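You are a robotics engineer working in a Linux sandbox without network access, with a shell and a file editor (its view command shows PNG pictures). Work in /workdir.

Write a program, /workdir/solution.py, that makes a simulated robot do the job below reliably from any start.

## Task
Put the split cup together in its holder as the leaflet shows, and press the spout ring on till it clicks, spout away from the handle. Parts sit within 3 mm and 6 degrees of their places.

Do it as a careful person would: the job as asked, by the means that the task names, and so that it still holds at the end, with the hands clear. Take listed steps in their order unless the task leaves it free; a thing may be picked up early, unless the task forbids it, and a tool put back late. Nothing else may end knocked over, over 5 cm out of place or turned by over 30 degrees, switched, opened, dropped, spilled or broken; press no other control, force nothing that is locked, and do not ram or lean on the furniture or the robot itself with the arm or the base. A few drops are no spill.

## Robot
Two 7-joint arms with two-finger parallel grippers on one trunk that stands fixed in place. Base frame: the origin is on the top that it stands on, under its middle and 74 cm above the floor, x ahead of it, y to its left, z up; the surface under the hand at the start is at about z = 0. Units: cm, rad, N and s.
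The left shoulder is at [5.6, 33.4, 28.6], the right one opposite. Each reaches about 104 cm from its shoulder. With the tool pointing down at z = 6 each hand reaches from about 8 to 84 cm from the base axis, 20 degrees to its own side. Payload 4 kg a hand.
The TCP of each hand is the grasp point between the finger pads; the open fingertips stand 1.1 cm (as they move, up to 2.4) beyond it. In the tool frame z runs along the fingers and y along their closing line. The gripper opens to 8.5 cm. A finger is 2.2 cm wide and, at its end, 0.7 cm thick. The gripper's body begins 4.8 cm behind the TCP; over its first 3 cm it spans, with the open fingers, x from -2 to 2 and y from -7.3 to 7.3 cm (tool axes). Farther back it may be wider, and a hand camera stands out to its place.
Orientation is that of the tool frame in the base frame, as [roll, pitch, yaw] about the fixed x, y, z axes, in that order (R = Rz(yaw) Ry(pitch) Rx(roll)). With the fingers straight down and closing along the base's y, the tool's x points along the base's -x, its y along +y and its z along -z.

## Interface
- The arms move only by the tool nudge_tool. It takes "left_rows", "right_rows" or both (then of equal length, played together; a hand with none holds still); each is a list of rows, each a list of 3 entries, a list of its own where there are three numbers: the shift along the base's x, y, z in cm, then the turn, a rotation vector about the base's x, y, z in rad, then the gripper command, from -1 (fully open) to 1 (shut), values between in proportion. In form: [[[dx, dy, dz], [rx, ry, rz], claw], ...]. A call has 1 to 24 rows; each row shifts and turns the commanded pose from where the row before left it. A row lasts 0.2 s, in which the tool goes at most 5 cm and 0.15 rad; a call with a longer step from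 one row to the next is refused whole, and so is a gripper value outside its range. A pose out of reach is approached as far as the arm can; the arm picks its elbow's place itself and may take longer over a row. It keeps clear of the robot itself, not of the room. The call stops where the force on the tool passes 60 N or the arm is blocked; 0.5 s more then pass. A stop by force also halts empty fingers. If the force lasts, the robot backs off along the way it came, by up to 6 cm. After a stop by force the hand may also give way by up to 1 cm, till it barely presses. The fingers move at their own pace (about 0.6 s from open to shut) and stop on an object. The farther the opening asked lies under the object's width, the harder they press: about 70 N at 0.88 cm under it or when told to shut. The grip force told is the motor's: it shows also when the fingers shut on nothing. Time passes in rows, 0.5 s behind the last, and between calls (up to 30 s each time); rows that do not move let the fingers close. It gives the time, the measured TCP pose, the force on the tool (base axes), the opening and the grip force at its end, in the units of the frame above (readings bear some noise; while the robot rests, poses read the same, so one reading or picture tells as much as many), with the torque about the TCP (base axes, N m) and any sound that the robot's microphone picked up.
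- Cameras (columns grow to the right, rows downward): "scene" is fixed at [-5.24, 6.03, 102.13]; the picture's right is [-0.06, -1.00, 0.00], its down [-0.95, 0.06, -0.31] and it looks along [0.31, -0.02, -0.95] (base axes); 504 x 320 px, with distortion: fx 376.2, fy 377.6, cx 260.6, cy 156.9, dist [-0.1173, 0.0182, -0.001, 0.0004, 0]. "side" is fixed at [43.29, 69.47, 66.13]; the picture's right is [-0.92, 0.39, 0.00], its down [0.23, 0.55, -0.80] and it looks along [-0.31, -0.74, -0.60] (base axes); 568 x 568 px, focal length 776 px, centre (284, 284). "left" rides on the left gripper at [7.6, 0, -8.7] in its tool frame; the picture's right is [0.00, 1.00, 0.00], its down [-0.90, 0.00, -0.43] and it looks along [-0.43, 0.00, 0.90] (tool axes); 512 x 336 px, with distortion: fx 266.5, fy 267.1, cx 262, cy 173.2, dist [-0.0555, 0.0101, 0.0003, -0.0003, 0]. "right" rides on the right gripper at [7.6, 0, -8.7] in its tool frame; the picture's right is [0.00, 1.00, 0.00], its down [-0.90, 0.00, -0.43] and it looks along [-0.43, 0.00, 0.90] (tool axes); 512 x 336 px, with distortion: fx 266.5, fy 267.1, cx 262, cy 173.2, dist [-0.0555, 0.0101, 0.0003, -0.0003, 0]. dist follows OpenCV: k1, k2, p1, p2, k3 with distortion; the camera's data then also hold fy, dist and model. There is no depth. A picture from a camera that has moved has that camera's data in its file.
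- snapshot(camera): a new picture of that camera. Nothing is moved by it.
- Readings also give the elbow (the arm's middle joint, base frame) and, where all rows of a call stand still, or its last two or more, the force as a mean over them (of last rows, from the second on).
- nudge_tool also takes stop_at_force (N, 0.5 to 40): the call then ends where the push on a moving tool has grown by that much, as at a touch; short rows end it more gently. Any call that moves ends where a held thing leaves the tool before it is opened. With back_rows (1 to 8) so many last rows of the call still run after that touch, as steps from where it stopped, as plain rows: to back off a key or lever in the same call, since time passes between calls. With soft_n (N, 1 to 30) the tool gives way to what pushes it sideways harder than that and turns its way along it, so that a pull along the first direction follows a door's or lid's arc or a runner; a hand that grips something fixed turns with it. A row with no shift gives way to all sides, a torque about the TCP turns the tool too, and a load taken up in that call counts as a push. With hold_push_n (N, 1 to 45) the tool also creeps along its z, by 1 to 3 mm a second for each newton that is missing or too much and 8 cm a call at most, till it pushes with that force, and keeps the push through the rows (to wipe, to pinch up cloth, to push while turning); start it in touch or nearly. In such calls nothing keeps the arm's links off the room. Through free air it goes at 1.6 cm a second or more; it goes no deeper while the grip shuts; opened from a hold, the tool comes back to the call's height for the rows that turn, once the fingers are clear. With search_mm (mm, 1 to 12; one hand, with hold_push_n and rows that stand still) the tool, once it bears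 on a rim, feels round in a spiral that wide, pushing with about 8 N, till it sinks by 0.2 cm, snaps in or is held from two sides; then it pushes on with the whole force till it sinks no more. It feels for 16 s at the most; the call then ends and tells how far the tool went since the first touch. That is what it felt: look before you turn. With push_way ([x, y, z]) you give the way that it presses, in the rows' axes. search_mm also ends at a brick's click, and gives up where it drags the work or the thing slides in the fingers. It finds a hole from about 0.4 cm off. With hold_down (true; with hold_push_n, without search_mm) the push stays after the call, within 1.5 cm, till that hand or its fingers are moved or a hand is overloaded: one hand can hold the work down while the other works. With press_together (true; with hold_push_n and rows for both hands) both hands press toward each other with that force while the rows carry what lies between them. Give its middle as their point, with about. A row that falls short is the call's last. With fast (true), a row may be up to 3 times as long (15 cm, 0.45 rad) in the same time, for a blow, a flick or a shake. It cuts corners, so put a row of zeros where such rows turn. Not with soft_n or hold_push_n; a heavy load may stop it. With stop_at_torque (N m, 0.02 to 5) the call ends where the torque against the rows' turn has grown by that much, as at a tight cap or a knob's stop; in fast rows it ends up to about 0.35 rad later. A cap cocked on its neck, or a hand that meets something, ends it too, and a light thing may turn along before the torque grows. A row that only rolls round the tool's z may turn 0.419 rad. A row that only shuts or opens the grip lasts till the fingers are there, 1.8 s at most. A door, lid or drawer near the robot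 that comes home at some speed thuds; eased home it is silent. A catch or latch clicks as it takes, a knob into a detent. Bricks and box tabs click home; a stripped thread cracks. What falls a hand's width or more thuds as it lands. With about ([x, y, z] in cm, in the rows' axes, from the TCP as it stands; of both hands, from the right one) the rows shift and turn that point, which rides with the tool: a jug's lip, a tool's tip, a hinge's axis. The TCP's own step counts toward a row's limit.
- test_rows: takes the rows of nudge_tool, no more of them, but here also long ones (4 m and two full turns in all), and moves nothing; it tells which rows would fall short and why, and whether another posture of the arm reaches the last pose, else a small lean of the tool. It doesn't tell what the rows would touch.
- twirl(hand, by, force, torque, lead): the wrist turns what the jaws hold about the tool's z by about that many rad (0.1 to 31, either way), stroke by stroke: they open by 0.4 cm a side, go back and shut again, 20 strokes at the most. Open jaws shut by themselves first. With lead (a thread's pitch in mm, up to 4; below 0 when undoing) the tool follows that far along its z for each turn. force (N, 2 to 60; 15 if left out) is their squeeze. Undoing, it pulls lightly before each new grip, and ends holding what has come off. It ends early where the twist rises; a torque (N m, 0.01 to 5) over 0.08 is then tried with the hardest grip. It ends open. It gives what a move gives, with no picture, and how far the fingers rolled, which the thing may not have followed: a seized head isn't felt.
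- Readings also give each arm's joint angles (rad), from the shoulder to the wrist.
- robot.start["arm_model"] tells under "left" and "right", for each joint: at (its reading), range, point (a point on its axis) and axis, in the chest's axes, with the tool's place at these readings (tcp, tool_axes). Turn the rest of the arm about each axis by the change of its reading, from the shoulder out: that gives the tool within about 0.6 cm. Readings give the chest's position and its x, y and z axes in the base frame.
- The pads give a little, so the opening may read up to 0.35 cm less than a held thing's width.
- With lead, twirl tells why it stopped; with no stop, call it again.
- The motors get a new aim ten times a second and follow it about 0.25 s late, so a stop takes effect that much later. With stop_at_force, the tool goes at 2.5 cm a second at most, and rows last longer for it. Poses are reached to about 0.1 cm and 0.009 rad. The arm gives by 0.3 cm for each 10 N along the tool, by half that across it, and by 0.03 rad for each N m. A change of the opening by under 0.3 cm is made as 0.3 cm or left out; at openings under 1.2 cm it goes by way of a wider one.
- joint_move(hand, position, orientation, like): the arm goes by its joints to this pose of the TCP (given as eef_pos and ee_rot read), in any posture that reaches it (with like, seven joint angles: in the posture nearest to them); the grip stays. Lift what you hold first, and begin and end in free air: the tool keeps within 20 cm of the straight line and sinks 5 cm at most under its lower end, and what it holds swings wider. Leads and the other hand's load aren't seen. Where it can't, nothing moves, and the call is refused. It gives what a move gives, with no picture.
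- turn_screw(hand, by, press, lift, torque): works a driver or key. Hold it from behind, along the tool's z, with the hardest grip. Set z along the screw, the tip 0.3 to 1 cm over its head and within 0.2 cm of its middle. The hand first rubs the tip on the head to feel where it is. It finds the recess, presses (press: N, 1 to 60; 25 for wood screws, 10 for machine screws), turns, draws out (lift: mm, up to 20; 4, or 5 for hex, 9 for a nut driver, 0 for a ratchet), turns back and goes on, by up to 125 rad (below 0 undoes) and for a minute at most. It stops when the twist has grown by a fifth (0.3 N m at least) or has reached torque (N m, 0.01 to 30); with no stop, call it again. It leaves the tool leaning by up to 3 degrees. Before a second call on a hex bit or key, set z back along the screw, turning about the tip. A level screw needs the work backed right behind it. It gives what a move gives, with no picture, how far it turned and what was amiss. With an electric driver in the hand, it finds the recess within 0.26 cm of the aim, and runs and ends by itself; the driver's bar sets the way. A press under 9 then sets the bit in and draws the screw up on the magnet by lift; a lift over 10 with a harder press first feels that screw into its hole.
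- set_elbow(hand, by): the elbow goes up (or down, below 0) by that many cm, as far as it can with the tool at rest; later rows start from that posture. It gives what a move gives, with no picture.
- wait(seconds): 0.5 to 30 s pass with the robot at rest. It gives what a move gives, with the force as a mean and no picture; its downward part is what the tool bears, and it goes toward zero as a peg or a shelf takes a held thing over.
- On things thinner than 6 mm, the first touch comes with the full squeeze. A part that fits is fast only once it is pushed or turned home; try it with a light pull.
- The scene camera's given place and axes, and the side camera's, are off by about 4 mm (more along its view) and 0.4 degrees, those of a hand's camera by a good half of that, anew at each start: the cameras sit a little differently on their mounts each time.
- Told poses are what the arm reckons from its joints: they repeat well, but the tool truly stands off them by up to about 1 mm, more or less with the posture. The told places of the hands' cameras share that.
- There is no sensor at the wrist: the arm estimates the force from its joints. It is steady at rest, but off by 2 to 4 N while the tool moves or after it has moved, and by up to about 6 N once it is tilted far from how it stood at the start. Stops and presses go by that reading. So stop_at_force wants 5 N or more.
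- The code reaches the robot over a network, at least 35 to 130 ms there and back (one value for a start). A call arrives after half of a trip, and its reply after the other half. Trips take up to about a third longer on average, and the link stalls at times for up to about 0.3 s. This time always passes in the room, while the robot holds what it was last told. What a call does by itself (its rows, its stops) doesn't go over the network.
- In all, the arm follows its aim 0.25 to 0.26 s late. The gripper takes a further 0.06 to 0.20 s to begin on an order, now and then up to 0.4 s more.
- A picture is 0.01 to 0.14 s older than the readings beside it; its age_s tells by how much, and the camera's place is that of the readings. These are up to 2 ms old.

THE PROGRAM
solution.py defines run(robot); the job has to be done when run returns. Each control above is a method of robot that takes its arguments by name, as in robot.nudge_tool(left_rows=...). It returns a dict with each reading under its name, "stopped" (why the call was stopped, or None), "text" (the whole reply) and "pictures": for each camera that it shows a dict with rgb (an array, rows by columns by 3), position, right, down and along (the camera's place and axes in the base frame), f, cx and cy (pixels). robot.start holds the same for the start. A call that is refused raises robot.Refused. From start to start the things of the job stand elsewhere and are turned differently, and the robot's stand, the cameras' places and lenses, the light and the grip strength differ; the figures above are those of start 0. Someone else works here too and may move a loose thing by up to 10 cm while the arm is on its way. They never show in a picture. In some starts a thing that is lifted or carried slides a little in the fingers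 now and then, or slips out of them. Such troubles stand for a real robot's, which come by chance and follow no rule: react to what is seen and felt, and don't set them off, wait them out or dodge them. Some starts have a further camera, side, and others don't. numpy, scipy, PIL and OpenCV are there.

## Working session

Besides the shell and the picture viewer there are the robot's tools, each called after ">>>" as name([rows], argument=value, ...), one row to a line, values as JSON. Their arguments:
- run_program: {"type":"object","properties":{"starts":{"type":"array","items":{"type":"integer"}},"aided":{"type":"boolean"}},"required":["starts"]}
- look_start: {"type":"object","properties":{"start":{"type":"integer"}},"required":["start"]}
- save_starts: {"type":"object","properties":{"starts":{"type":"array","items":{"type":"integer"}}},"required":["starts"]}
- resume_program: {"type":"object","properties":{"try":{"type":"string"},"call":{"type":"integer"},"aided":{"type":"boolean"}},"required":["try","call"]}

Start 0 reads:
time_s: 0.0
left_eef_pos: [44.84, 30.78, 33.75]
left_ee_rot: [3.141, 0.002, 3.142]
left_force: [0.0, 0.0, 0.0]
left_torque: [0.0, 0.0, 0.0]
left_width: 8.53
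left_finger_force: 0.1
left_joint angles: [-0.803, 0.452, -1.304, 1.524, 0.436, 1.497, 2.635]
left_elbow: [17.59, 46.51, 66.69]
right_eef_pos: [45.72, -4.83, 27.23]
right_ee_rot: [3.14, 0.0, 3.141]
right_force: [0.0, 0.0, 0.0]
right_torque: [0.0, 0.0, 0.0]
right_width: 8.53
right_finger_force: 0.0
right_joint angles: [0.476, 0.464, -0.218, 1.379, 0.099, 1.309, 2.443]
right_elbow: [22.91, -24.9, 66.31]
chest position: [0.0, 0.01, 28.58]
chest axes: [[1.0, 0.0, 0.0], [0.0, 1.0, 0.0], [0.0, 0.0, 1.0]]
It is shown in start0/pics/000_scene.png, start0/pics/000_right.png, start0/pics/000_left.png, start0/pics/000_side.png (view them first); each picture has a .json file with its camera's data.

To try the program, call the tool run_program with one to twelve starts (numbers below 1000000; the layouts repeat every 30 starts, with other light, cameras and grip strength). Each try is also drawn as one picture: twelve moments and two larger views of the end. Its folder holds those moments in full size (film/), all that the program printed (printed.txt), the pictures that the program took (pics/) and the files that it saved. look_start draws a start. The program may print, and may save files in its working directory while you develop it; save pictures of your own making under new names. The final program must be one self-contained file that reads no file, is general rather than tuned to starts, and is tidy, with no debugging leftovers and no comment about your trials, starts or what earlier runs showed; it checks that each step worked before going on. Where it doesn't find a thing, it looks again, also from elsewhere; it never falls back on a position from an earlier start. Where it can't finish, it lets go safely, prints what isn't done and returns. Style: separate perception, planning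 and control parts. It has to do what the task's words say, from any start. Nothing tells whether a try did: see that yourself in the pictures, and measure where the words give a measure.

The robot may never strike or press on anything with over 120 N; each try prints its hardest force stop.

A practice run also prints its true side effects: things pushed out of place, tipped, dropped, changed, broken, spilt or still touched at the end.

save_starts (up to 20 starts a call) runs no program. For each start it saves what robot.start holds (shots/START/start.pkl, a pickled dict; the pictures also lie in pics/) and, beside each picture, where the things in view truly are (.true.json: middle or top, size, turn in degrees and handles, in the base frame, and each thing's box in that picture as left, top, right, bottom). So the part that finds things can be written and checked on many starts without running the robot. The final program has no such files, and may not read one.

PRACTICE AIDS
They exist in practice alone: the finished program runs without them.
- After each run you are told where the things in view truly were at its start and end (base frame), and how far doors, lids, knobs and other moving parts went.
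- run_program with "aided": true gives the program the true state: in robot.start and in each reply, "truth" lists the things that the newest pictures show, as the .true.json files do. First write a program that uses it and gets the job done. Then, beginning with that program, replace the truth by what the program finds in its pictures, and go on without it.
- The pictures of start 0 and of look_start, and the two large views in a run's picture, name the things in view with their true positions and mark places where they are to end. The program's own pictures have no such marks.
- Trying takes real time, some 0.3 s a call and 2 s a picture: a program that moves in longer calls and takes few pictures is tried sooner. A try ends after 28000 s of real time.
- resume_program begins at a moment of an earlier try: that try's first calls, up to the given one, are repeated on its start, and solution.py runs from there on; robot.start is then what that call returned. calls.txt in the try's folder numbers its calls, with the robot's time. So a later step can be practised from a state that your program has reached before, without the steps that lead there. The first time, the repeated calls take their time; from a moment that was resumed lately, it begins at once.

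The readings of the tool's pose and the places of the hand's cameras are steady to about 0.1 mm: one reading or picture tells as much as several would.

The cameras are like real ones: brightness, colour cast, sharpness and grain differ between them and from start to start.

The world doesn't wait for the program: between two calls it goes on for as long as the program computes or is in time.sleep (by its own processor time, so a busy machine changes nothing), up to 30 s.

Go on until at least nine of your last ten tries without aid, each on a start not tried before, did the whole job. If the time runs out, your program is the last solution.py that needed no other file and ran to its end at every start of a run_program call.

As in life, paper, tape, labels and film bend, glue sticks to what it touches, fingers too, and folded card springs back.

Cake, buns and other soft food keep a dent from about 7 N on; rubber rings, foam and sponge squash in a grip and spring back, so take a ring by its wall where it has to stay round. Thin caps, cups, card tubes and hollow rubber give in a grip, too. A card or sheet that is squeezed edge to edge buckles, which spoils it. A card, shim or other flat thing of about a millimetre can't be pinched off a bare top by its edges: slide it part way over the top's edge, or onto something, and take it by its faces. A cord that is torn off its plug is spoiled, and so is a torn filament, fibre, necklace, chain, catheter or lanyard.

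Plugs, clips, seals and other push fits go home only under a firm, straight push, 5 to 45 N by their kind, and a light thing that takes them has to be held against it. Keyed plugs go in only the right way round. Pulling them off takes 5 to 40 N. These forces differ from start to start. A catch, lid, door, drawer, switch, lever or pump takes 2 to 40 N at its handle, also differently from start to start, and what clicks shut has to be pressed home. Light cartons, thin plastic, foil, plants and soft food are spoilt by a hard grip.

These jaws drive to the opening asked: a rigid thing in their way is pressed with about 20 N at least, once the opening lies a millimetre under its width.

```bash
cd /workdir; ls -laR . | head -50; cat start0/pics/*.json; nproc; python3 -c "import cv2,scipy,numpy;print(cv2.__version__,scipy.__version__,numpy.__version__)"
```

```text
.:
total 16
drwxr-xr-x  4 agent agent 4096 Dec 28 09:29 .
drwxr-xr-x 22 root  root  4096 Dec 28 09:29 ..
drwxr-xr-x  2 agent agent 4096 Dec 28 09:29 pics
drwxr-xr-x  3 agent agent 4096 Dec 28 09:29 start0

./pics:
total 8
drwxr-xr-x 2 agent agent 4096 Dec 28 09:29 .
drwxr-xr-x 4 agent agent 4096 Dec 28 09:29 ..

./start0:
total 12
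drwxr-xr-x 3 agent agent 4096 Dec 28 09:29 .
drwxr-xr-x 4 agent agent 4096 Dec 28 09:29 ..
drwxr-xr-x 2 agent agent 4096 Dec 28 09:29 pics

./start0/pics:
total 1200
drwxr-xr-x 2 agent agent   4096 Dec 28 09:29 .
drwxr-xr-x 3 agent agent   4096 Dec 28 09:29 ..
-rw-r--r-- 1 agent agent    268 Jan  1  1970 000_left.json
-rw-r--r-- 1 agent agent 247817 Jan  1  1970 000_left.png
-rw-r--r-- 1 agent agent    271 Jan  1  1970 000_right.json
-rw-r--r-- 1 agent agent 206695 Jan  1  1970 000_right.png
-rw-r--r-- 1 agent agent    272 Jan  1  1970 000_scene.json
-rw-r--r-- 1 agent agent 239000 Jan  1  1970 000_scene.png
-rw-r--r-- 1 agent agent    194 Jan  1  1970 000_side.json
-rw-r--r-- 1 agent agent 500925 Jan  1  1970 000_side.png
{"position": [37.16, 30.76, 42.47], "right": [-0.0016, 1.0, 0.0004], "down": [0.9024, 0.0012, 0.431], "along": [0.431, 0.001, -0.9024], "f": 266.5, "cx": 262.0, "cy": 173.2, "fy": 267.1, "dist": [-0.0555, 0.0101, 0.0003, -0.0003, 0], "model": "radial", "age_s": 0.028}{"position": [38.12, -4.84, 35.99], "right": [-0.0014, 1.0, 0.0017], "down": [0.9032, 0.0006, 0.4291], "along": [0.4291, 0.0022, -0.9032], "f": 266.5, "cx": 262.0, "cy": 173.2, "fy": 267.1, "dist": [-0.0555, 0.0101, 0.0003, -0.0003, 0], "model": "radial", "age_s": 0.036}{"position": [-5.24, 6.03, 102.13], "right": [-0.064, -0.998, 0.0], "down": [-0.9502, 0.0609, -0.3057], "along": [0.3051, -0.0196, -0.9521], "f": 376.2, "cx": 260.6, "cy": 156.9, "fy": 377.6, "dist": [-0.1173, 0.0182, -0.001, 0.0004, 0], "model": "radial", "age_s": 0.031}{"position": [43.29, 69.47, 66.13], "right": [-0.9228, 0.3854, 0.0], "down": [0.2308, 0.5525, -0.8009], "along": [-0.3087, -0.739, -0.5988], "f": 776.5, "cx": 284.0, "cy": 284.0, "age_s": 0.032}2
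4.12.0 1.16.1 2.3.5
```

View /workdir/start0/pics/000_scene.png

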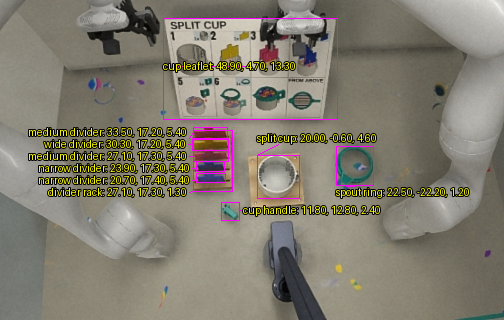

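View /workdir/start0/pics/000_right.png

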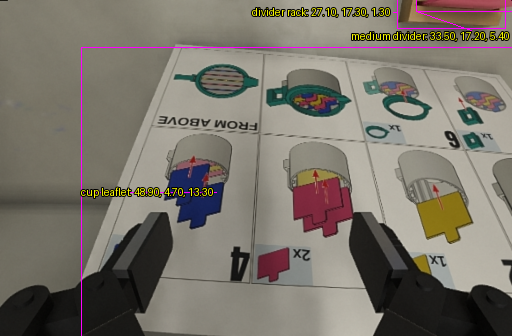

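View /workdir/start0/pics/000_left.png

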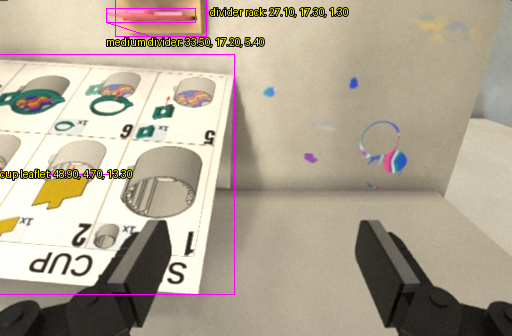

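View /workdir/start0/pics/000_side.png

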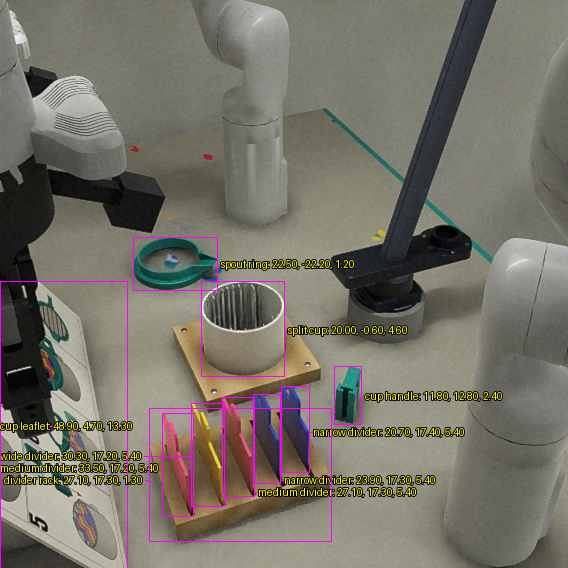

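>>> save_starts(starts=[0,1,2,3,4,5,6,7,8,9,10,11,12,13,14,15,16,17,18,19])

```text
shots/0: start.pkl, pics/000_scene.true.json, pics/000_right.true.json, pics/000_left.true.json, pics/000_side.true.json
shots/1: start.pkl, pics/000_scene.true.json, pics/000_right.true.json, pics/000_left.true.json, pics/000_side.true.json
shots/2: start.pkl, pics/000_scene.true.json, pics/000_right.true.json, pics/000_left.true.json, pics/000_side.true.json
shots/3: start.pkl, pics/000_scene.true.json, pics/000_right.true.json, pics/000_left.true.json, pics/000_side.true.json
shots/4: start.pkl, pics/000_scene.true.json, pics/000_right.true.json, pics/000_left.true.json, pics/000_side.true.json
shots/5: start.pkl, pics/000_scene.true.json, pics/000_right.true.json, pics/000_left.true.json, pics/000_side.true.json
shots/6: start.pkl, pics/000_scene.true.json, pics/000_right.true.json, pics/000_left.true.json, pics/000_side.true.json
shots/7: start.pkl, pics/000_scene.true.json, pics/000_right.true.json, pics/000_left.true.json, pics/000_side.true.json
shots/8: start.pkl, pics/000_scene.true.json, pics/000_right.true.json, pics/000_left.true.json, pics/000_side.true.json
shots/9: start.pkl, pics/000_scene.true.json, pics/000_right.true.json, pics/000_left.true.json, pics/000_side.true.json
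shots/10: start.pkl, pics/000_scene.true.json, pics/000_right.true.json, pics/000_left.true.json, pics/000_side.true.json
shots/11: start.pkl, pics/000_scene.true.json, pics/000_right.true.json, pics/000_left.true.json, pics/000_side.true.json
shots/12: start.pkl, pics/000_scene.true.json, pics/000_right.true.json, pics/000_left.true.json, pics/000_side.true.json
shots/13: start.pkl, pics/000_scene.true.json, pics/000_right.true.json, pics/000_left.true.json, pics/000_side.true.json
shots/14: start.pkl, pics/000_scene.true.json, pics/000_right.true.json, pics/000_left.true.json, pics/000_side.true.json
shots/15: start.pkl, pics/000_scene.true.json, pics/000_right.true.json, pics/000_left.true.json, pics/000_side.true.json
shots/16: start.pkl, pics/000_scene.true.json, pics/000_right.true.json, pics/000_left.true.json, pics/000_side.true.json
shots/17: start.pkl, pics/000_scene.true.json, pics/000_right.true.json, pics/000_left.true.json, pics/000_side.true.json
shots/18: start.pkl, pics/000_scene.true.json, pics/000_right.true.json, pics/000_left.true.json, pics/000_side.true.json
shots/19: start.pkl, pics/000_scene.true.json, pics/000_right.true.json, pics/000_left.true.json, pics/000_side.true.json
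```

>>> save_starts(starts=[20,21,22,23,24,25,26,27,28,29])

```text
shots/20: start.pkl, pics/000_scene.true.json, pics/000_right.true.json, pics/000_left.true.json, pics/000_side.true.json
shots/21: start.pkl, pics/000_scene.true.json, pics/000_right.true.json, pics/000_left.true.json, pics/000_side.true.json
shots/22: start.pkl, pics/000_scene.true.json, pics/000_right.true.json, pics/000_left.true.json, pics/000_side.true.json
shots/23: start.pkl, pics/000_scene.true.json, pics/000_right.true.json, pics/000_left.true.json, pics/000_side.true.json
shots/24: start.pkl, pics/000_scene.true.json, pics/000_right.true.json, pics/000_left.true.json, pics/000_side.true.json
shots/25: start.pkl, pics/000_scene.true.json, pics/000_right.true.json, pics/000_left.true.json, pics/000_side.true.json
shots/26: start.pkl, pics/000_scene.true.json, pics/000_right.true.json, pics/000_left.true.json, pics/000_side.true.json
shots/27: start.pkl, pics/000_scene.true.json, pics/000_right.true.json, pics/000_left.true.json, pics/000_side.true.json
shots/28: start.pkl, pics/000_scene.true.json, pics/000_right.true.json, pics/000_left.true.json, pics/000_side.true.json
shots/29: start.pkl, pics/000_scene.true.json, pics/000_right.true.json, pics/000_left.true.json, pics/000_side.true.json
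```

```bash
cd /workdir; ls -R shots/0; cat shots/0/pics/000_scene.true.json; echo; cat shots/0/pics/000_side.true.json | head -c 600; python3 -c "
import pickle
d=pickle.load(open('shots/0/start.pkl','rb'))
for k,v in d.items():
    if k=='pictures':
        for c,p in v.items(): print(c,{a:(b if a!='rgb' else b.shape) for a,b in p.items()})
    else: print(k,v)
"
```

```text
shots/0:
pics
start.pkl

shots/0/pics:
000_left.json
000_left.png
000_left.true.json
000_right.json
000_right.png
000_right.true.json
000_scene.json
000_scene.png
000_scene.true.json
000_side.json
000_side.png
000_side.true.json
{"time_s": 0.0, "things": [{"name": "medium divider", "centre": [27.1, 17.3, 5.4], "size": [0.3, 8.7, 9.5], "yaw": 179.0, "tilt": 0, "foot_top_z": [0.6, 10.1], "box": [193, 150, 228, 161]}, {"name": "narrow divider", "centre": [20.7, 17.4, 5.4], "size": [0.3, 6.9, 9.5], "yaw": 179.0, "tilt": 0, "foot_top_z": [0.6, 10.1], "box": [196, 173, 225, 182]}, {"name": "wide divider", "centre": [30.3, 17.2, 5.4], "size": [0.3, 9.3, 9.5], "yaw": 179.0, "tilt": 0, "foot_top_z": [0.6, 10.1], "box": [192, 138, 228, 150]}, {"name": "medium divider", "centre": [33.5, 17.2, 5.4], "size": [0.3, 8.7, 9.5], "yaw": 179.0, "tilt": 0, "foot_top_z": [0.6, 10.1], "box": [193, 127, 227, 139]}, {"name": "narrow divider", "centre": [23.9, 17.3, 5.4], "size": [0.3, 6.9, 9.5], "yaw": 179.0, "tilt": 0, "foot_top_z": [0.6, 10.1], "box": [196, 161, 224, 171]}, {"name": "cup handle", "centre": [11.8, 12.8, 2.4], "size": [2.2, 4.4, 4.8], "yaw": 138.0, "tilt": 0, "foot_top_z": [0.0, 4.8], "box": [221, 202, 239, 220]}, {"name": "spout ring", "centre": [22.5, -22.2, 1.2], "size": [10.8, 12.4, 2.4], "yaw": -128.0, "tilt": 0, "foot_top_z": [0.0, 2.4], "box": [336, 146, 373, 185]}, {"name": "cup leaflet", "centre":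 [48.9, 4.7, 13.3], "size": [42.0, 19.3, 26.5], "yaw": -95.0, "tilt": 0, "foot_top_z": [0.0, 26.5], "box": [163, 18, 337, 119]}, {"name": "split cup", "centre": [20.0, -0.6, 4.6], "size": [10.0, 11.2, 8.0], "yaw": -180.0, "tilt": 0, "foot_top_z": [0.6, 8.6], "box": [257, 155, 299, 198]}, {"name": "divider rack", "centre": [27.1, 17.3, 1.3], "size": [10.8, 16.4, 2.6], "yaw": -91.0, "tilt": 0, "foot_top_z": [0.0, 2.6], "box": [193, 130, 232, 191]}]}
{"time_s": 0.0, "things": [{"name": "medium divider", "centre": [27.1, 17.3, 5.4], "size": [0.3, 8.7, 9.5], "yaw": 179.0, "tilt": 0, "foot_top_z": [0.6, 10.1], "box": [222, 397, 254, 496]}, {"name": "narrow divider", "centre": [20.7, 17.4, 5.4], "size": [0.3, 6.9, 9.5], "yaw": 179.0, "tilt": 0, "foot_top_z": [0.6, 10.1], "box": [281, 386, 309, 472]}, {"name": "wide divider", "centre": [30.3, 17.2, 5.4], "size": [0.3, 9.3, 9.5], "yaw": 179.0, "tilt": 0, "foot_top_z": [0.6, 10.1], "box": [191, 403, 224, 506]}, {"name": "medium divider", "centre": [33.5, 17.2, 5.4], "size": [0.3, 8.7, 9.5], "yaw"stopped None
text time_s: 0.0
left_eef_pos: [44.84, 30.78, 33.75]
left_ee_rot: [3.141, 0.002, 3.142]
left_force: [0.0, 0.0, 0.0]
left_torque: [0.0, 0.0, 0.0]
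left_width: 8.53
left_finger_force: 0.1
left_joint angles: [-0.803, 0.452, -1.304, 1.524, 0.436, 1.497, 2.635]
left_elbow: [17.59, 46.51, 66.69]
right_eef_pos: [45.72, -4.83, 27.23]
right_ee_rot: [3.14, 0.0, 3.141]
right_force: [0.0, 0.0, 0.0]
right_torque: [0.0, 0.0, 0.0]
right_width: 8.53
right_finger_force: 0.0
right_joint angles: [0.476, 0.464, -0.218, 1.379, 0.099, 1.309, 2.443]
right_elbow: [22.91, -24.9, 66.31]
chest position: [0.0, 0.01, 28.58]
chest axes: [[1.0, 0.0, 0.0], [0.0, 1.0, 0.0], [0.0, 0.0, 1.0]]
time_s 0.0
left_eef_pos [44.84, 30.78, 33.75]
left_ee_rot [3.141, 0.002, 3.142]
left_force [0.0, 0.0, 0.0]
left_torque [0.0, 0.0, 0.0]
left_width 8.53
left_finger_force 0.1
left_joint angles [-0.803, 0.452, -1.304, 1.524, 0.436, 1.497, 2.635]
left_elbow [17.59, 46.51, 66.69]
right_eef_pos [45.72, -4.83, 27.23]
right_ee_rot [3.14, 0.0, 3.141]
right_force [0.0, 0.0, 0.0]
right_torque [0.0, 0.0, 0.0]
right_width 8.53
right_finger_force 0.0
right_joint angles [0.476, 0.464, -0.218, 1.379, 0.099, 1.309, 2.443]
right_elbow [22.91, -24.9, 66.31]
chest position [0.0, 0.01, 28.58]
chest axes [[1.0, 0.0, 0.0], [0.0, 1.0, 0.0], [0.0, 0.0, 1.0]]
scene {'position': array([ -5.24,   6.03, 102.13]), 'right': array([-0.064, -0.998,  0.   ]), 'down': array([-0.9502,  0.0609, -0.3057]), 'along': array([ 0.3051, -0.0196, -0.9521]), 'f': 376.2, 'cx': 260.6, 'cy': 156.9, 'fy': 377.6, 'dist': array([-0.1173,  0.0182, -0.001 ,  0.0004,  0.    ]), 'model': 'radial', 'age_s': 0.031, 'rgb': (320, 504, 3)}
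right {'position': array([38.12, -4.84, 35.99]), 'right': array([-0.0014,  1.    ,  0.0017]), 'down': array([9.032e-01, 6.000e-04, 4.291e-01]), 'along': array([ 0.4291,  0.0022, -0.9032]), 'f': 266.5, 'cx': 262.0, 'cy': 173.2, 'fy': 267.1, 'dist': array([-0.0555,  0.0101,  0.0003, -0.0003,  0.    ]), 'model': 'radial', 'age_s': 0.036, 'rgb': (336, 512, 3)}
left {'position': array([37.16, 30.76, 42.47]), 'right': array([-1.6e-03,  1.0e+00,  4.0e-04]), 'down': array([0.9024, 0.0012, 0.431 ]), 'along': array([ 0.431 ,  0.001 , -0.9024]), 'f': 266.5, 'cx': 262.0, 'cy': 173.2, 'fy': 267.1, 'dist': array([-0.0555,  0.0101,  0.0003, -0.0003,  0.    ]), 'model': 'radial', 'age_s': 0.028, 'rgb': (336, 512, 3)}
side {'position': array([43.29, 69.47, 66.13]), 'right': array([-0.9228,  0.3854,  0.    ]), 'down': array([ 0.2308,  0.5525, -0.8009]), 'along': array([-0.3087, -0.739 , -0.5988]), 'f': 776.5, 'cx': 284.0, 'cy': 284.0, 'age_s': 0.032, 'rgb': (568, 568, 3)}
arm_model {'left': {'at': [-0.80303, 0.45152, -1.30341, 1.5235, 0.43633, 1.49679, 2.63492], 'range': [[-3.05433, 3.05433], [-2.19911, 2.19911], [-3.05433, 3.05433], [0.03491, 2.53073], [-3.05433, 3.05433], [-2.04204, 2.04204], [-3.05433, 3.05433]], 'point': [[6.0, 33.0, -12.83], [5.61, 33.37, 0.0], [11.53, 40.42, 18.93], [17.65, 46.51, 38.13], [35.56, 35.92, 36.88], [44.8, 30.78, 36.11], [44.81, 30.77, 19.37]], 'axis': [[0.0, 0.0, -1.0], [-0.7194, 0.6946, 0.0], [0.3031, 0.314, 0.8998], [0.4126, 0.8079, -0.4209], [0.8724, -0.4834, -0.0727], [0.4848, 0.8747, 0.0007], [0.0014, 0.0, -1.0]], 'slides': [False, False, False, False, False, False, False], 'tcp': [44.83, 30.77, 5.16], 'tool_axes': [[-1.0, -0.0007, -0.0014], [-0.0007, 1.0, -0.0001], [0.0014, 0.0, -1.0]]}, 'right': {'at': [0.47578, 0.46443, -0.21886, 1.37916, 0.09931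, 1.30847, 2.44398], 'range': [[-3.05433, 3.05433], [-2.19911, 2.19911], [-3.05433, 3.05433], [0.03491, 2.53073], [-3.05433, 3.05433], [-2.04204, 2.04204], [-3.05433, 3.05433]], 'point': [[6.0, -33.0, -12.83], [6.25, -33.48, 0.0], [14.91, -29.73, 18.81], [22.89, -24.92, 37.69], [37.92, -11.47, 32.35], [45.74, -4.88, 29.61], [45.72, -4.84, 12.86]], 'axis': [[0.0, 0.0, 1.0], [-0.4581, 0.8889, 0.0], [-0.3981, -0.2052, -0.8941], [-0.6197, 0.7787, 0.0973], [-0.7398, -0.6211, 0.2589], [-0.6427, 0.7661, 0.0015], [0.0006, -0.0014, 1.0]], 'slides': [False, False, False, False, False, False, False], 'tcp': [45.71, -4.82, -1.34], 'tool_axes': [[-1.0, -0.0004, 0.0006], [-0.0004, 1.0, 0.0014], [-0.0006, 0.0014, -1.0]]}}
```

```bash
cd /workdir; python3 -c "
import json,pickle
for s in range(30):
    t=json.load(open(f'shots/{s}/pics/000_scene.true.json'))['things']
    d=pickle.load(open(f'shots/{s}/start.pkl','rb'))
    print(s, list(d['pictures']), d['left_eef_pos'], d['right_eef_pos'], d['chest position'], d['pictures']['scene']['position'], d['pictures']['scene']['f'])
    for x in sorted(t,key=lambda x:x['name']): print('    ',x['name'],x['centre'],x['size'],x['yaw'],x['tilt'])
" > /tmp/all.txt; head -150 /tmp/all.txt
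```

```text
0 ['scene', 'right', 'left', 'side'] [44.84, 30.78, 33.75] [45.72, -4.83, 27.23] [0.0, 0.01, 28.58] [ -5.24   6.03 102.13] 376.2
     cup handle [11.8, 12.8, 2.4] [2.2, 4.4, 4.8] 138.0 0
     cup leaflet [48.9, 4.7, 13.3] [42.0, 19.3, 26.5] -95.0 0
     divider rack [27.1, 17.3, 1.3] [10.8, 16.4, 2.6] -91.0 0
     medium divider [27.1, 17.3, 5.4] [0.3, 8.7, 9.5] 179.0 0
     medium divider [33.5, 17.2, 5.4] [0.3, 8.7, 9.5] 179.0 0
     narrow divider [20.7, 17.4, 5.4] [0.3, 6.9, 9.5] 179.0 0
     narrow divider [23.9, 17.3, 5.4] [0.3, 6.9, 9.5] 179.0 0
     split cup [20.0, -0.6, 4.6] [10.0, 11.2, 8.0] -180.0 0
     spout ring [22.5, -22.2, 1.2] [10.8, 12.4, 2.4] -128.0 0
     wide divider [30.3, 17.2, 5.4] [0.3, 9.3, 9.5] 179.0 0
1 ['scene', 'right', 'left', 'side'] [45.44, 43.24, 35.99] [37.6, -1.26, 26.57] [0.01, -0.01, 28.58] [ 40.62  22.43 107.7 ] 335.4
     cup handle [31.2, -5.1, 2.4] [2.2, 4.4, 4.8] -61.0 0
     cup leaflet [59.9, -5.9, 13.3] [42.0, 19.3, 26.5] -78.0 0
     divider rack [30.9, 25.7, 1.3] [10.8, 16.4, 2.6] -116.0 0
     medium divider [30.9, 25.7, 5.4] [0.3, 8.7, 9.5] 154.0 0
     medium divider [36.6, 22.8, 5.4] [0.3, 8.7, 9.5] 154.0 0
     narrow divider [25.1, 28.5, 5.4] [0.3, 6.9, 9.5] 154.0 0
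     narrow divider [28.0, 27.1, 5.4] [0.3, 6.9, 9.5] 154.0 0
     split cup [35.0, 4.4, 4.6] [10.0, 11.2, 8.0] -180.0 0
     spout ring [16.9, -22.3, 1.2] [10.8, 12.4, 2.4] -10.0 0
     wide divider [33.7, 24.2, 5.4] [0.3, 9.3, 9.5] 154.0 0
2 ['scene', 'right', 'left', 'side'] [38.21, 46.68, 35.75] [37.57, 2.16, 33.1] [0.01, -0.01, 28.59] [ -5.44   0.9  107.42] 329.5
     cup handle [8.1, 2.0, 2.4] [2.2, 4.4, 4.8] 177.0 0
     cup leaflet [48.0, 5.0, 13.3] [42.0, 19.3, 26.5] -89.0 0
     divider rack [14.1, 20.1, 1.3] [10.8, 16.4, 2.6] -85.0 0
     medium divider [14.1, 20.1, 5.4] [0.3, 8.7, 9.5] -175.0 0
     medium divider [20.4, 20.7, 5.4] [0.3, 8.7, 9.5] -175.0 0
     narrow divider [7.7, 19.5, 5.4] [0.3, 6.9, 9.5] -175.0 0
     narrow divider [10.9, 19.8, 5.4] [0.3, 6.9, 9.5] -175.0 0
     split cup [20.0, 4.4, 4.6] [10.0, 11.2, 8.0] -180.0 0
     spout ring [27.3, -11.9, 1.2] [10.8, 12.4, 2.4] 39.0 0
     wide divider [17.2, 20.4, 5.4] [0.3, 9.3, 9.5] -175.0 0
3 ['scene', 'right', 'left', 'side'] [39.95, 22.81, 31.25] [45.52, -6.62, 36.61] [0.01, 0.0, 28.56] [  1.94  -3.4  102.74] 352.1
     cup handle [28.9, 11.6, 2.4] [2.2, 4.4, 4.8] 164.0 0
     cup leaflet [60.3, -14.6, 13.3] [42.0, 19.3, 26.5] -86.0 0
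     divider rack [44.1, 18.9, 1.3] [10.8, 16.4, 2.6] -88.0 0
     medium divider [44.1, 18.9, 5.4] [0.3, 8.7, 9.5] -178.0 0
     medium divider [50.5, 19.1, 5.4] [0.3, 8.7, 9.5] -178.0 0
     narrow divider [37.7, 18.7, 5.4] [0.3, 6.9, 9.5] -178.0 0
     narrow divider [40.9, 18.8, 5.4] [0.3, 6.9, 9.5] -178.0 0
     split cup [35.0, -5.6, 4.6] [10.0, 11.2, 8.0] -180.0 0
     spout ring [22.8, -19.0, 1.2] [10.8, 12.4, 2.4] -96.0 0
     wide divider [47.3, 19.0, 5.4] [0.3, 9.3, 9.5] -178.0 0
4 ['scene', 'right', 'left', 'side'] [45.3, 43.33, 36.16] [37.45, -3.18, 31.53] [-0.0, -0.0, 28.57] [ 19.98  18.98 112.76] 314.9
     cup handle [9.2, 4.0, 2.4] [2.2, 4.4, 4.8] 152.0 0
     cup leaflet [48.6, 9.2, 13.3] [42.0, 19.3, 26.5] -90.0 0
     divider rack [26.2, 22.2, 1.3] [10.8, 16.4, 2.6] -115.0 0
     medium divider [26.2, 22.2, 5.4] [0.3, 8.7, 9.5] 155.0 0
     medium divider [32.0, 19.5, 5.4] [0.3, 8.7, 9.5] 155.0 0
     narrow divider [20.4, 24.9, 5.4] [0.3, 6.9, 9.5] 155.0 0
     narrow divider [23.3, 23.6, 5.4] [0.3, 6.9, 9.5] 155.0 0
     split cup [20.0, 4.4, 4.6] [10.0, 11.2, 8.0] -180.0 0
     spout ring [34.5, -28.1, 1.2] [10.8, 12.4, 2.4] -178.0 0
     wide divider [29.1, 20.9, 5.4] [0.3, 9.3, 9.5] 155.0 0
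5 ['scene', 'right', 'left', 'side'] [44.41, 39.03, 26.67] [37.63, 0.23, 33.13] [0.01, -0.0, 28.57] [-11.83  15.27 104.03] 398.0
     cup handle [39.8, -5.8, 2.4] [2.2, 4.4, 4.8] -153.0 0
     cup leaflet [54.4, 7.5, 13.3] [42.0, 19.3, 26.5] -90.0 0
     divider rack [25.9, 23.2, 1.3] [10.8, 16.4, 2.6] -89.0 0
     medium divider [25.9, 23.2, 5.4] [0.3, 8.7, 9.5] -179.0 0
     medium divider [32.3, 23.2, 5.4] [0.3, 8.7, 9.5] -179.0 0
     narrow divider [19.5, 23.1, 5.4] [0.3, 6.9, 9.5] -179.0 0
     narrow divider [22.7, 23.1, 5.4] [0.3, 6.9, 9.5] -179.0 0
     split cup [30.0, -0.6, 4.6] [10.0, 11.2, 8.0] -180.0 0
     spout ring [11.1, -18.6, 1.2] [10.8, 12.4, 2.4] -6.0 0
     wide divider [29.1, 23.2, 5.4] [0.3, 9.3, 9.5] -179.0 0
6 ['scene', 'right', 'left', 'side'] [42.8, 45.86, 37.34] [37.45, 3.32, 30.01] [-0.01, -0.02, 28.57] [ -4.14  10.81 112.41] 365.8
     cup handle [24.0, -11.0, 2.4] [2.2, 4.4, 4.8] -96.0 0
     cup leaflet [50.1, -6.4, 13.3] [42.0, 19.3, 26.5] -92.0 0
     divider rack [23.6, 29.3, 1.3] [10.8, 16.4, 2.6] -86.0 0
     medium divider [23.6, 29.3, 5.4] [0.3, 8.7, 9.5] -176.0 0
     medium divider [30.0, 29.7, 5.4] [0.3, 8.7, 9.5] -176.0 0
     narrow divider [17.2, 28.9, 5.4] [0.3, 6.9, 9.5] -176.0 0
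     narrow divider [20.4, 29.1, 5.4] [0.3, 6.9, 9.5] -176.0 0
     split cup [25.0, 4.4, 4.6] [10.0, 11.2, 8.0] -180.0 0
     spout ring [29.2, -28.6, 1.2] [10.8, 12.4, 2.4] -133.0 0
     wide divider [26.8, 29.5, 5.4] [0.3, 9.3, 9.5] -176.0 0
7 ['scene', 'right', 'left', 'side'] [51.9, 35.17, 29.76] [37.28, -5.02, 32.52] [0.01, -0.01, 28.56] [-11.66   0.39 137.69] 398.0
     cup handle [32.2, -14.4, 2.4] [2.2, 4.4, 4.8] 31.0 0
     cup leaflet [58.5, 0.0, 13.3] [42.0, 19.3, 26.5] -92.0 0
     divider rack [34.0, 24.2, 1.3] [10.8, 16.4, 2.6] -124.0 0
     medium divider [34.0, 24.2, 5.4] [0.3, 8.7, 9.5] 146.0 0
     medium divider [39.3, 20.6, 5.4] [0.3, 8.7, 9.5] 146.0 0
     narrow divider [28.7, 27.7, 5.4] [0.3, 6.9, 9.5] 146.0 0
     narrow divider [31.4, 26.0, 5.4] [0.3, 6.9, 9.5] 146.0 0
     split cup [35.0, 4.4, 4.6] [10.0, 11.2, 8.0] -180.0 0
     spout ring [29.0, -28.6, 1.2] [10.8, 12.4, 2.4] 136.0 0
     wide divider [36.7, 22.4, 5.4] [0.3, 9.3, 9.5] 146.0 0
8 ['scene', 'right', 'left', 'side'] [43.8, 42.08, 32.99] [37.5, -3.03, 29.88] [0.01, -0.02, 28.57] [ -8.2  -19.96 103.9 ] 260.0
     cup handle [28.1, -18.0, 2.4] [2.2, 4.4, 4.8] -76.0 0
     cup leaflet [53.9, 1.8, 13.3] [42.0, 19.3, 26.5] -85.0 0
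     divider rack [22.6, 20.2, 1.3] [10.8, 16.4, 2.6] -104.0 0
     medium divider [22.6, 20.2, 5.4] [0.3, 8.7, 9.5] 166.0 0
     medium divider [28.8, 18.7, 5.4] [0.3, 8.7, 9.5] 166.0 0
     narrow divider [16.4, 21.7, 5.4] [0.3, 6.9, 9.5] 166.0 0
     narrow divider [19.5, 21.0, 5.4] [0.3, 6.9, 9.5] 166.0 0
     split cup [25.0, -0.6, 4.6] [10.0, 11.2, 8.0] -180.0 0
     spout ring [7.3, -16.7, 1.2] [10.8, 12.4, 2.4] 66.0 0
     wide divider [25.7, 19.4, 5.4] [0.3, 9.3, 9.5] 166.0 0
9 ['scene', 'right', 'left', 'side'] [35.59, 51.61, 33.75] [37.23, 5.27, 24.58] [0.01, 0.02, 28.58] [-10.09  10.38 112.35] 398.0
     cup handle [22.4, -8.2, 2.4] [2.2, 4.4, 4.8] -81.0 0
     cup leaflet [48.2, 9.7, 13.3] [42.0, 19.3, 26.5] -82.0 0
     divider rack [23.1, 29.7, 1.3] [10.8, 16.4, 2.6] -71.0 0
     medium divider [23.1, 29.7, 5.4] [0.3, 8.7, 9.5] -161.0 0
     medium divider [29.2, 31.8, 5.4] [0.3, 8.7, 9.5] -161.0 0
     narrow divider [17.1, 27.7, 5.4] [0.3, 6.9, 9.5] -161.0 0
     narrow divider [20.1, 28.7, 5.4] [0.3, 6.9, 9.5] -161.0 0
     split cup [25.0, 4.4, 4.6] [10.0, 11.2, 8.0] -180.0 0
     spout ring [31.3, -27.4, 1.2] [10.8, 12.4, 2.4] 41.0 0
     wide divider [26.1, 30.7, 5.4] [0.3, 9.3, 9.5] -161.0 0
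10 ['scene', 'right', 'left', 'side'] [45.49, 43.09, 36.09] [37.47, -3.73, 35.39] [-0.01, -0.0, 28.58] [ 13.42  14.46 110.14] 394.6
     cup handle [41.7, 5.8, 2.4] [2.2, 4.4, 4.8] 153.0 0
     cup leaflet [55.9, 2.4, 13.3] [42.0, 19.3, 26.5] -90.0 0
     divider rack [32.3, 20.8, 1.3] [10.8, 16.4, 2.6] -87.0 0
     medium divider [32.3, 20.8, 5.4] [0.3, 8.7, 9.5] -177.0 0
     medium divider [38.7, 21.1, 5.4] [0.3, 8.7, 9.5] -177.0 0
     narrow divider [25.9, 20.4, 5.4] [0.3, 6.9, 9.5] -177.0 0
     narrow divider [29.1, 20.6, 5.4] [0.3, 6.9, 9.5] -177.0 0
     split cup [25.0, 4.4, 4.6] [10.0, 11.2, 8.0] -180.0 0
     spout ring [25.2, -23.3, 1.2] [10.8, 12.4, 2.4] 18.0 0
     wide divider [35.5, 20.9, 5.4] [0.3, 9.3, 9.5] -177.0 0
11 ['scene', 'right', 'left', 'side'] [39.25, 59.81, 30.88] [37.37, 3.96, 26.6] [-0.01, -0.01, 28.57] [ -7.8   -5.55 105.37] 319.1
     cup handle [4.8, -10.5, 2.4] [2.2, 4.4, 4.8] -36.0 0
     cup leaflet [49.6, 5.8, 13.3] [42.0, 19.3, 26.5] -91.0 0
     divider rack [26.8, 29.2, 1.3] [10.8, 16.4, 2.6] -119.0 0
     medium divider [26.8, 29.2, 5.4] [0.3, 8.7, 9.5] 151.0 0
     medium divider [32.4, 26.1, 5.4] [0.3, 8.7, 9.5] 151.0 0
     narrow divider [21.2, 32.3, 5.4] [0.3, 6.9, 9.5] 151.0 0
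     narrow divider [24.0, 30.7, 5.4] [0.3, 6.9, 9.5] 151.0 0
     split cup [20.0, 4.4, 4.6] [10.0, 11.2, 8.0] -180.0 0
     spout ring [28.2, -13.1, 1.2] [10.8, 12.4, 2.4] -26.0 0
     wide divider [29.6, 27.6, 5.4] [0.3, 9.3, 9.5] 151.0 0
12 ['scene', 'right', 'left', 'side'] [39.62, 48.61, 30.3] [37.56, 2.16, 34.54] [0.01, 0.01, 28.57] [ -2.11  13.41 106.89] 325.6
     cup handle [19.9, -3.1, 2.4] [2.2, 4.4, 4.8] -19.0 0
     cup leaflet [49.7, -10.0, 13.3] [42.0, 19.3, 26.5] -94.0 0
     divider rack [22.8, 27.0, 1.3] [10.8, 16.4, 2.6] -103.0 0
     medium divider [22.8, 27.0, 5.4] [0.3, 8.7, 9.5] 167.0 0
     medium divider [29.0, 25.6, 5.4] [0.3, 8.7, 9.5] 167.0 0
     narrow divider [16.5, 28.4, 5.4] [0.3, 6.9, 9.5] 167.0 0
     narrow divider [19.7, 27.7, 5.4] [0.3, 6.9, 9.5] 167.0 0
     split cup [30.0, -0.6, 4.6] [10.0, 11.2, 8.0] -180.0 0
     spout ring [20.7, -19.6, 1.2] [10.8, 12.4, 2.4] -84.0 0
     wide divider [25.9, 26.3, 5.4] [0.3, 9.3, 9.5] 167.0 0
13 ['scene', 'right', 'left', 'side'] [42.12, 52.45, 33.78] [37.49, 3.12, 26.92] [0.0, 0.01, 28.58] [ -1.07  22.79 109.8 ] 340.9
     cup handle [12.9, 0.7, 2.4] [2.2, 4.4, 4.8] 179.0 0
     cup leaflet [50.9, 15.1, 13.3] [42.0, 19.3, 26.5] -99.0 0
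     divider rack [24.3, 26.4, 1.3] [10.8, 16.4, 2.6] -129.0 0
     medium divider [24.3, 26.4, 5.4] [0.3, 8.7, 9.5] 141.0 0
     medium divider [29.2, 22.4, 5.4] [0.3, 8.7, 9.5] 141.0 0
     narrow divider [19.3, 30.5, 5.4] [0.3, 6.9, 9.5] 141.0 0
```

```bash
cd /workdir; mkdir -p v; python3 -c "
from PIL import Image
for k in range(3):
    W=Image.new('RGB',(504*3,320*4))
    for i in range(10):
        im=Image.open(f'shots/{k*10+i}/pics/000_scene.png'); W.paste(im,((i%3)*504,(i//3)*320))
    W.save(f'v/m{k}.png')
im=Image.open('shots/0/pics/000_scene.png'); im.crop((150,0,400,250)).resize((1250,1250),Image.LANCZOS).save('v/a.png')
im=Image.open('shots/0/pics/000_side.png'); im.crop((120,220,400,560)).resize((1120,1360),Image.LANCZOS).save('v/b.png')
im=Image.open('shots/0/pics/000_right.png'); im.rotate(180).resize((1536,1008),Image.LANCZOS).save('v/c.png')
"
```

```text
(no output)
```

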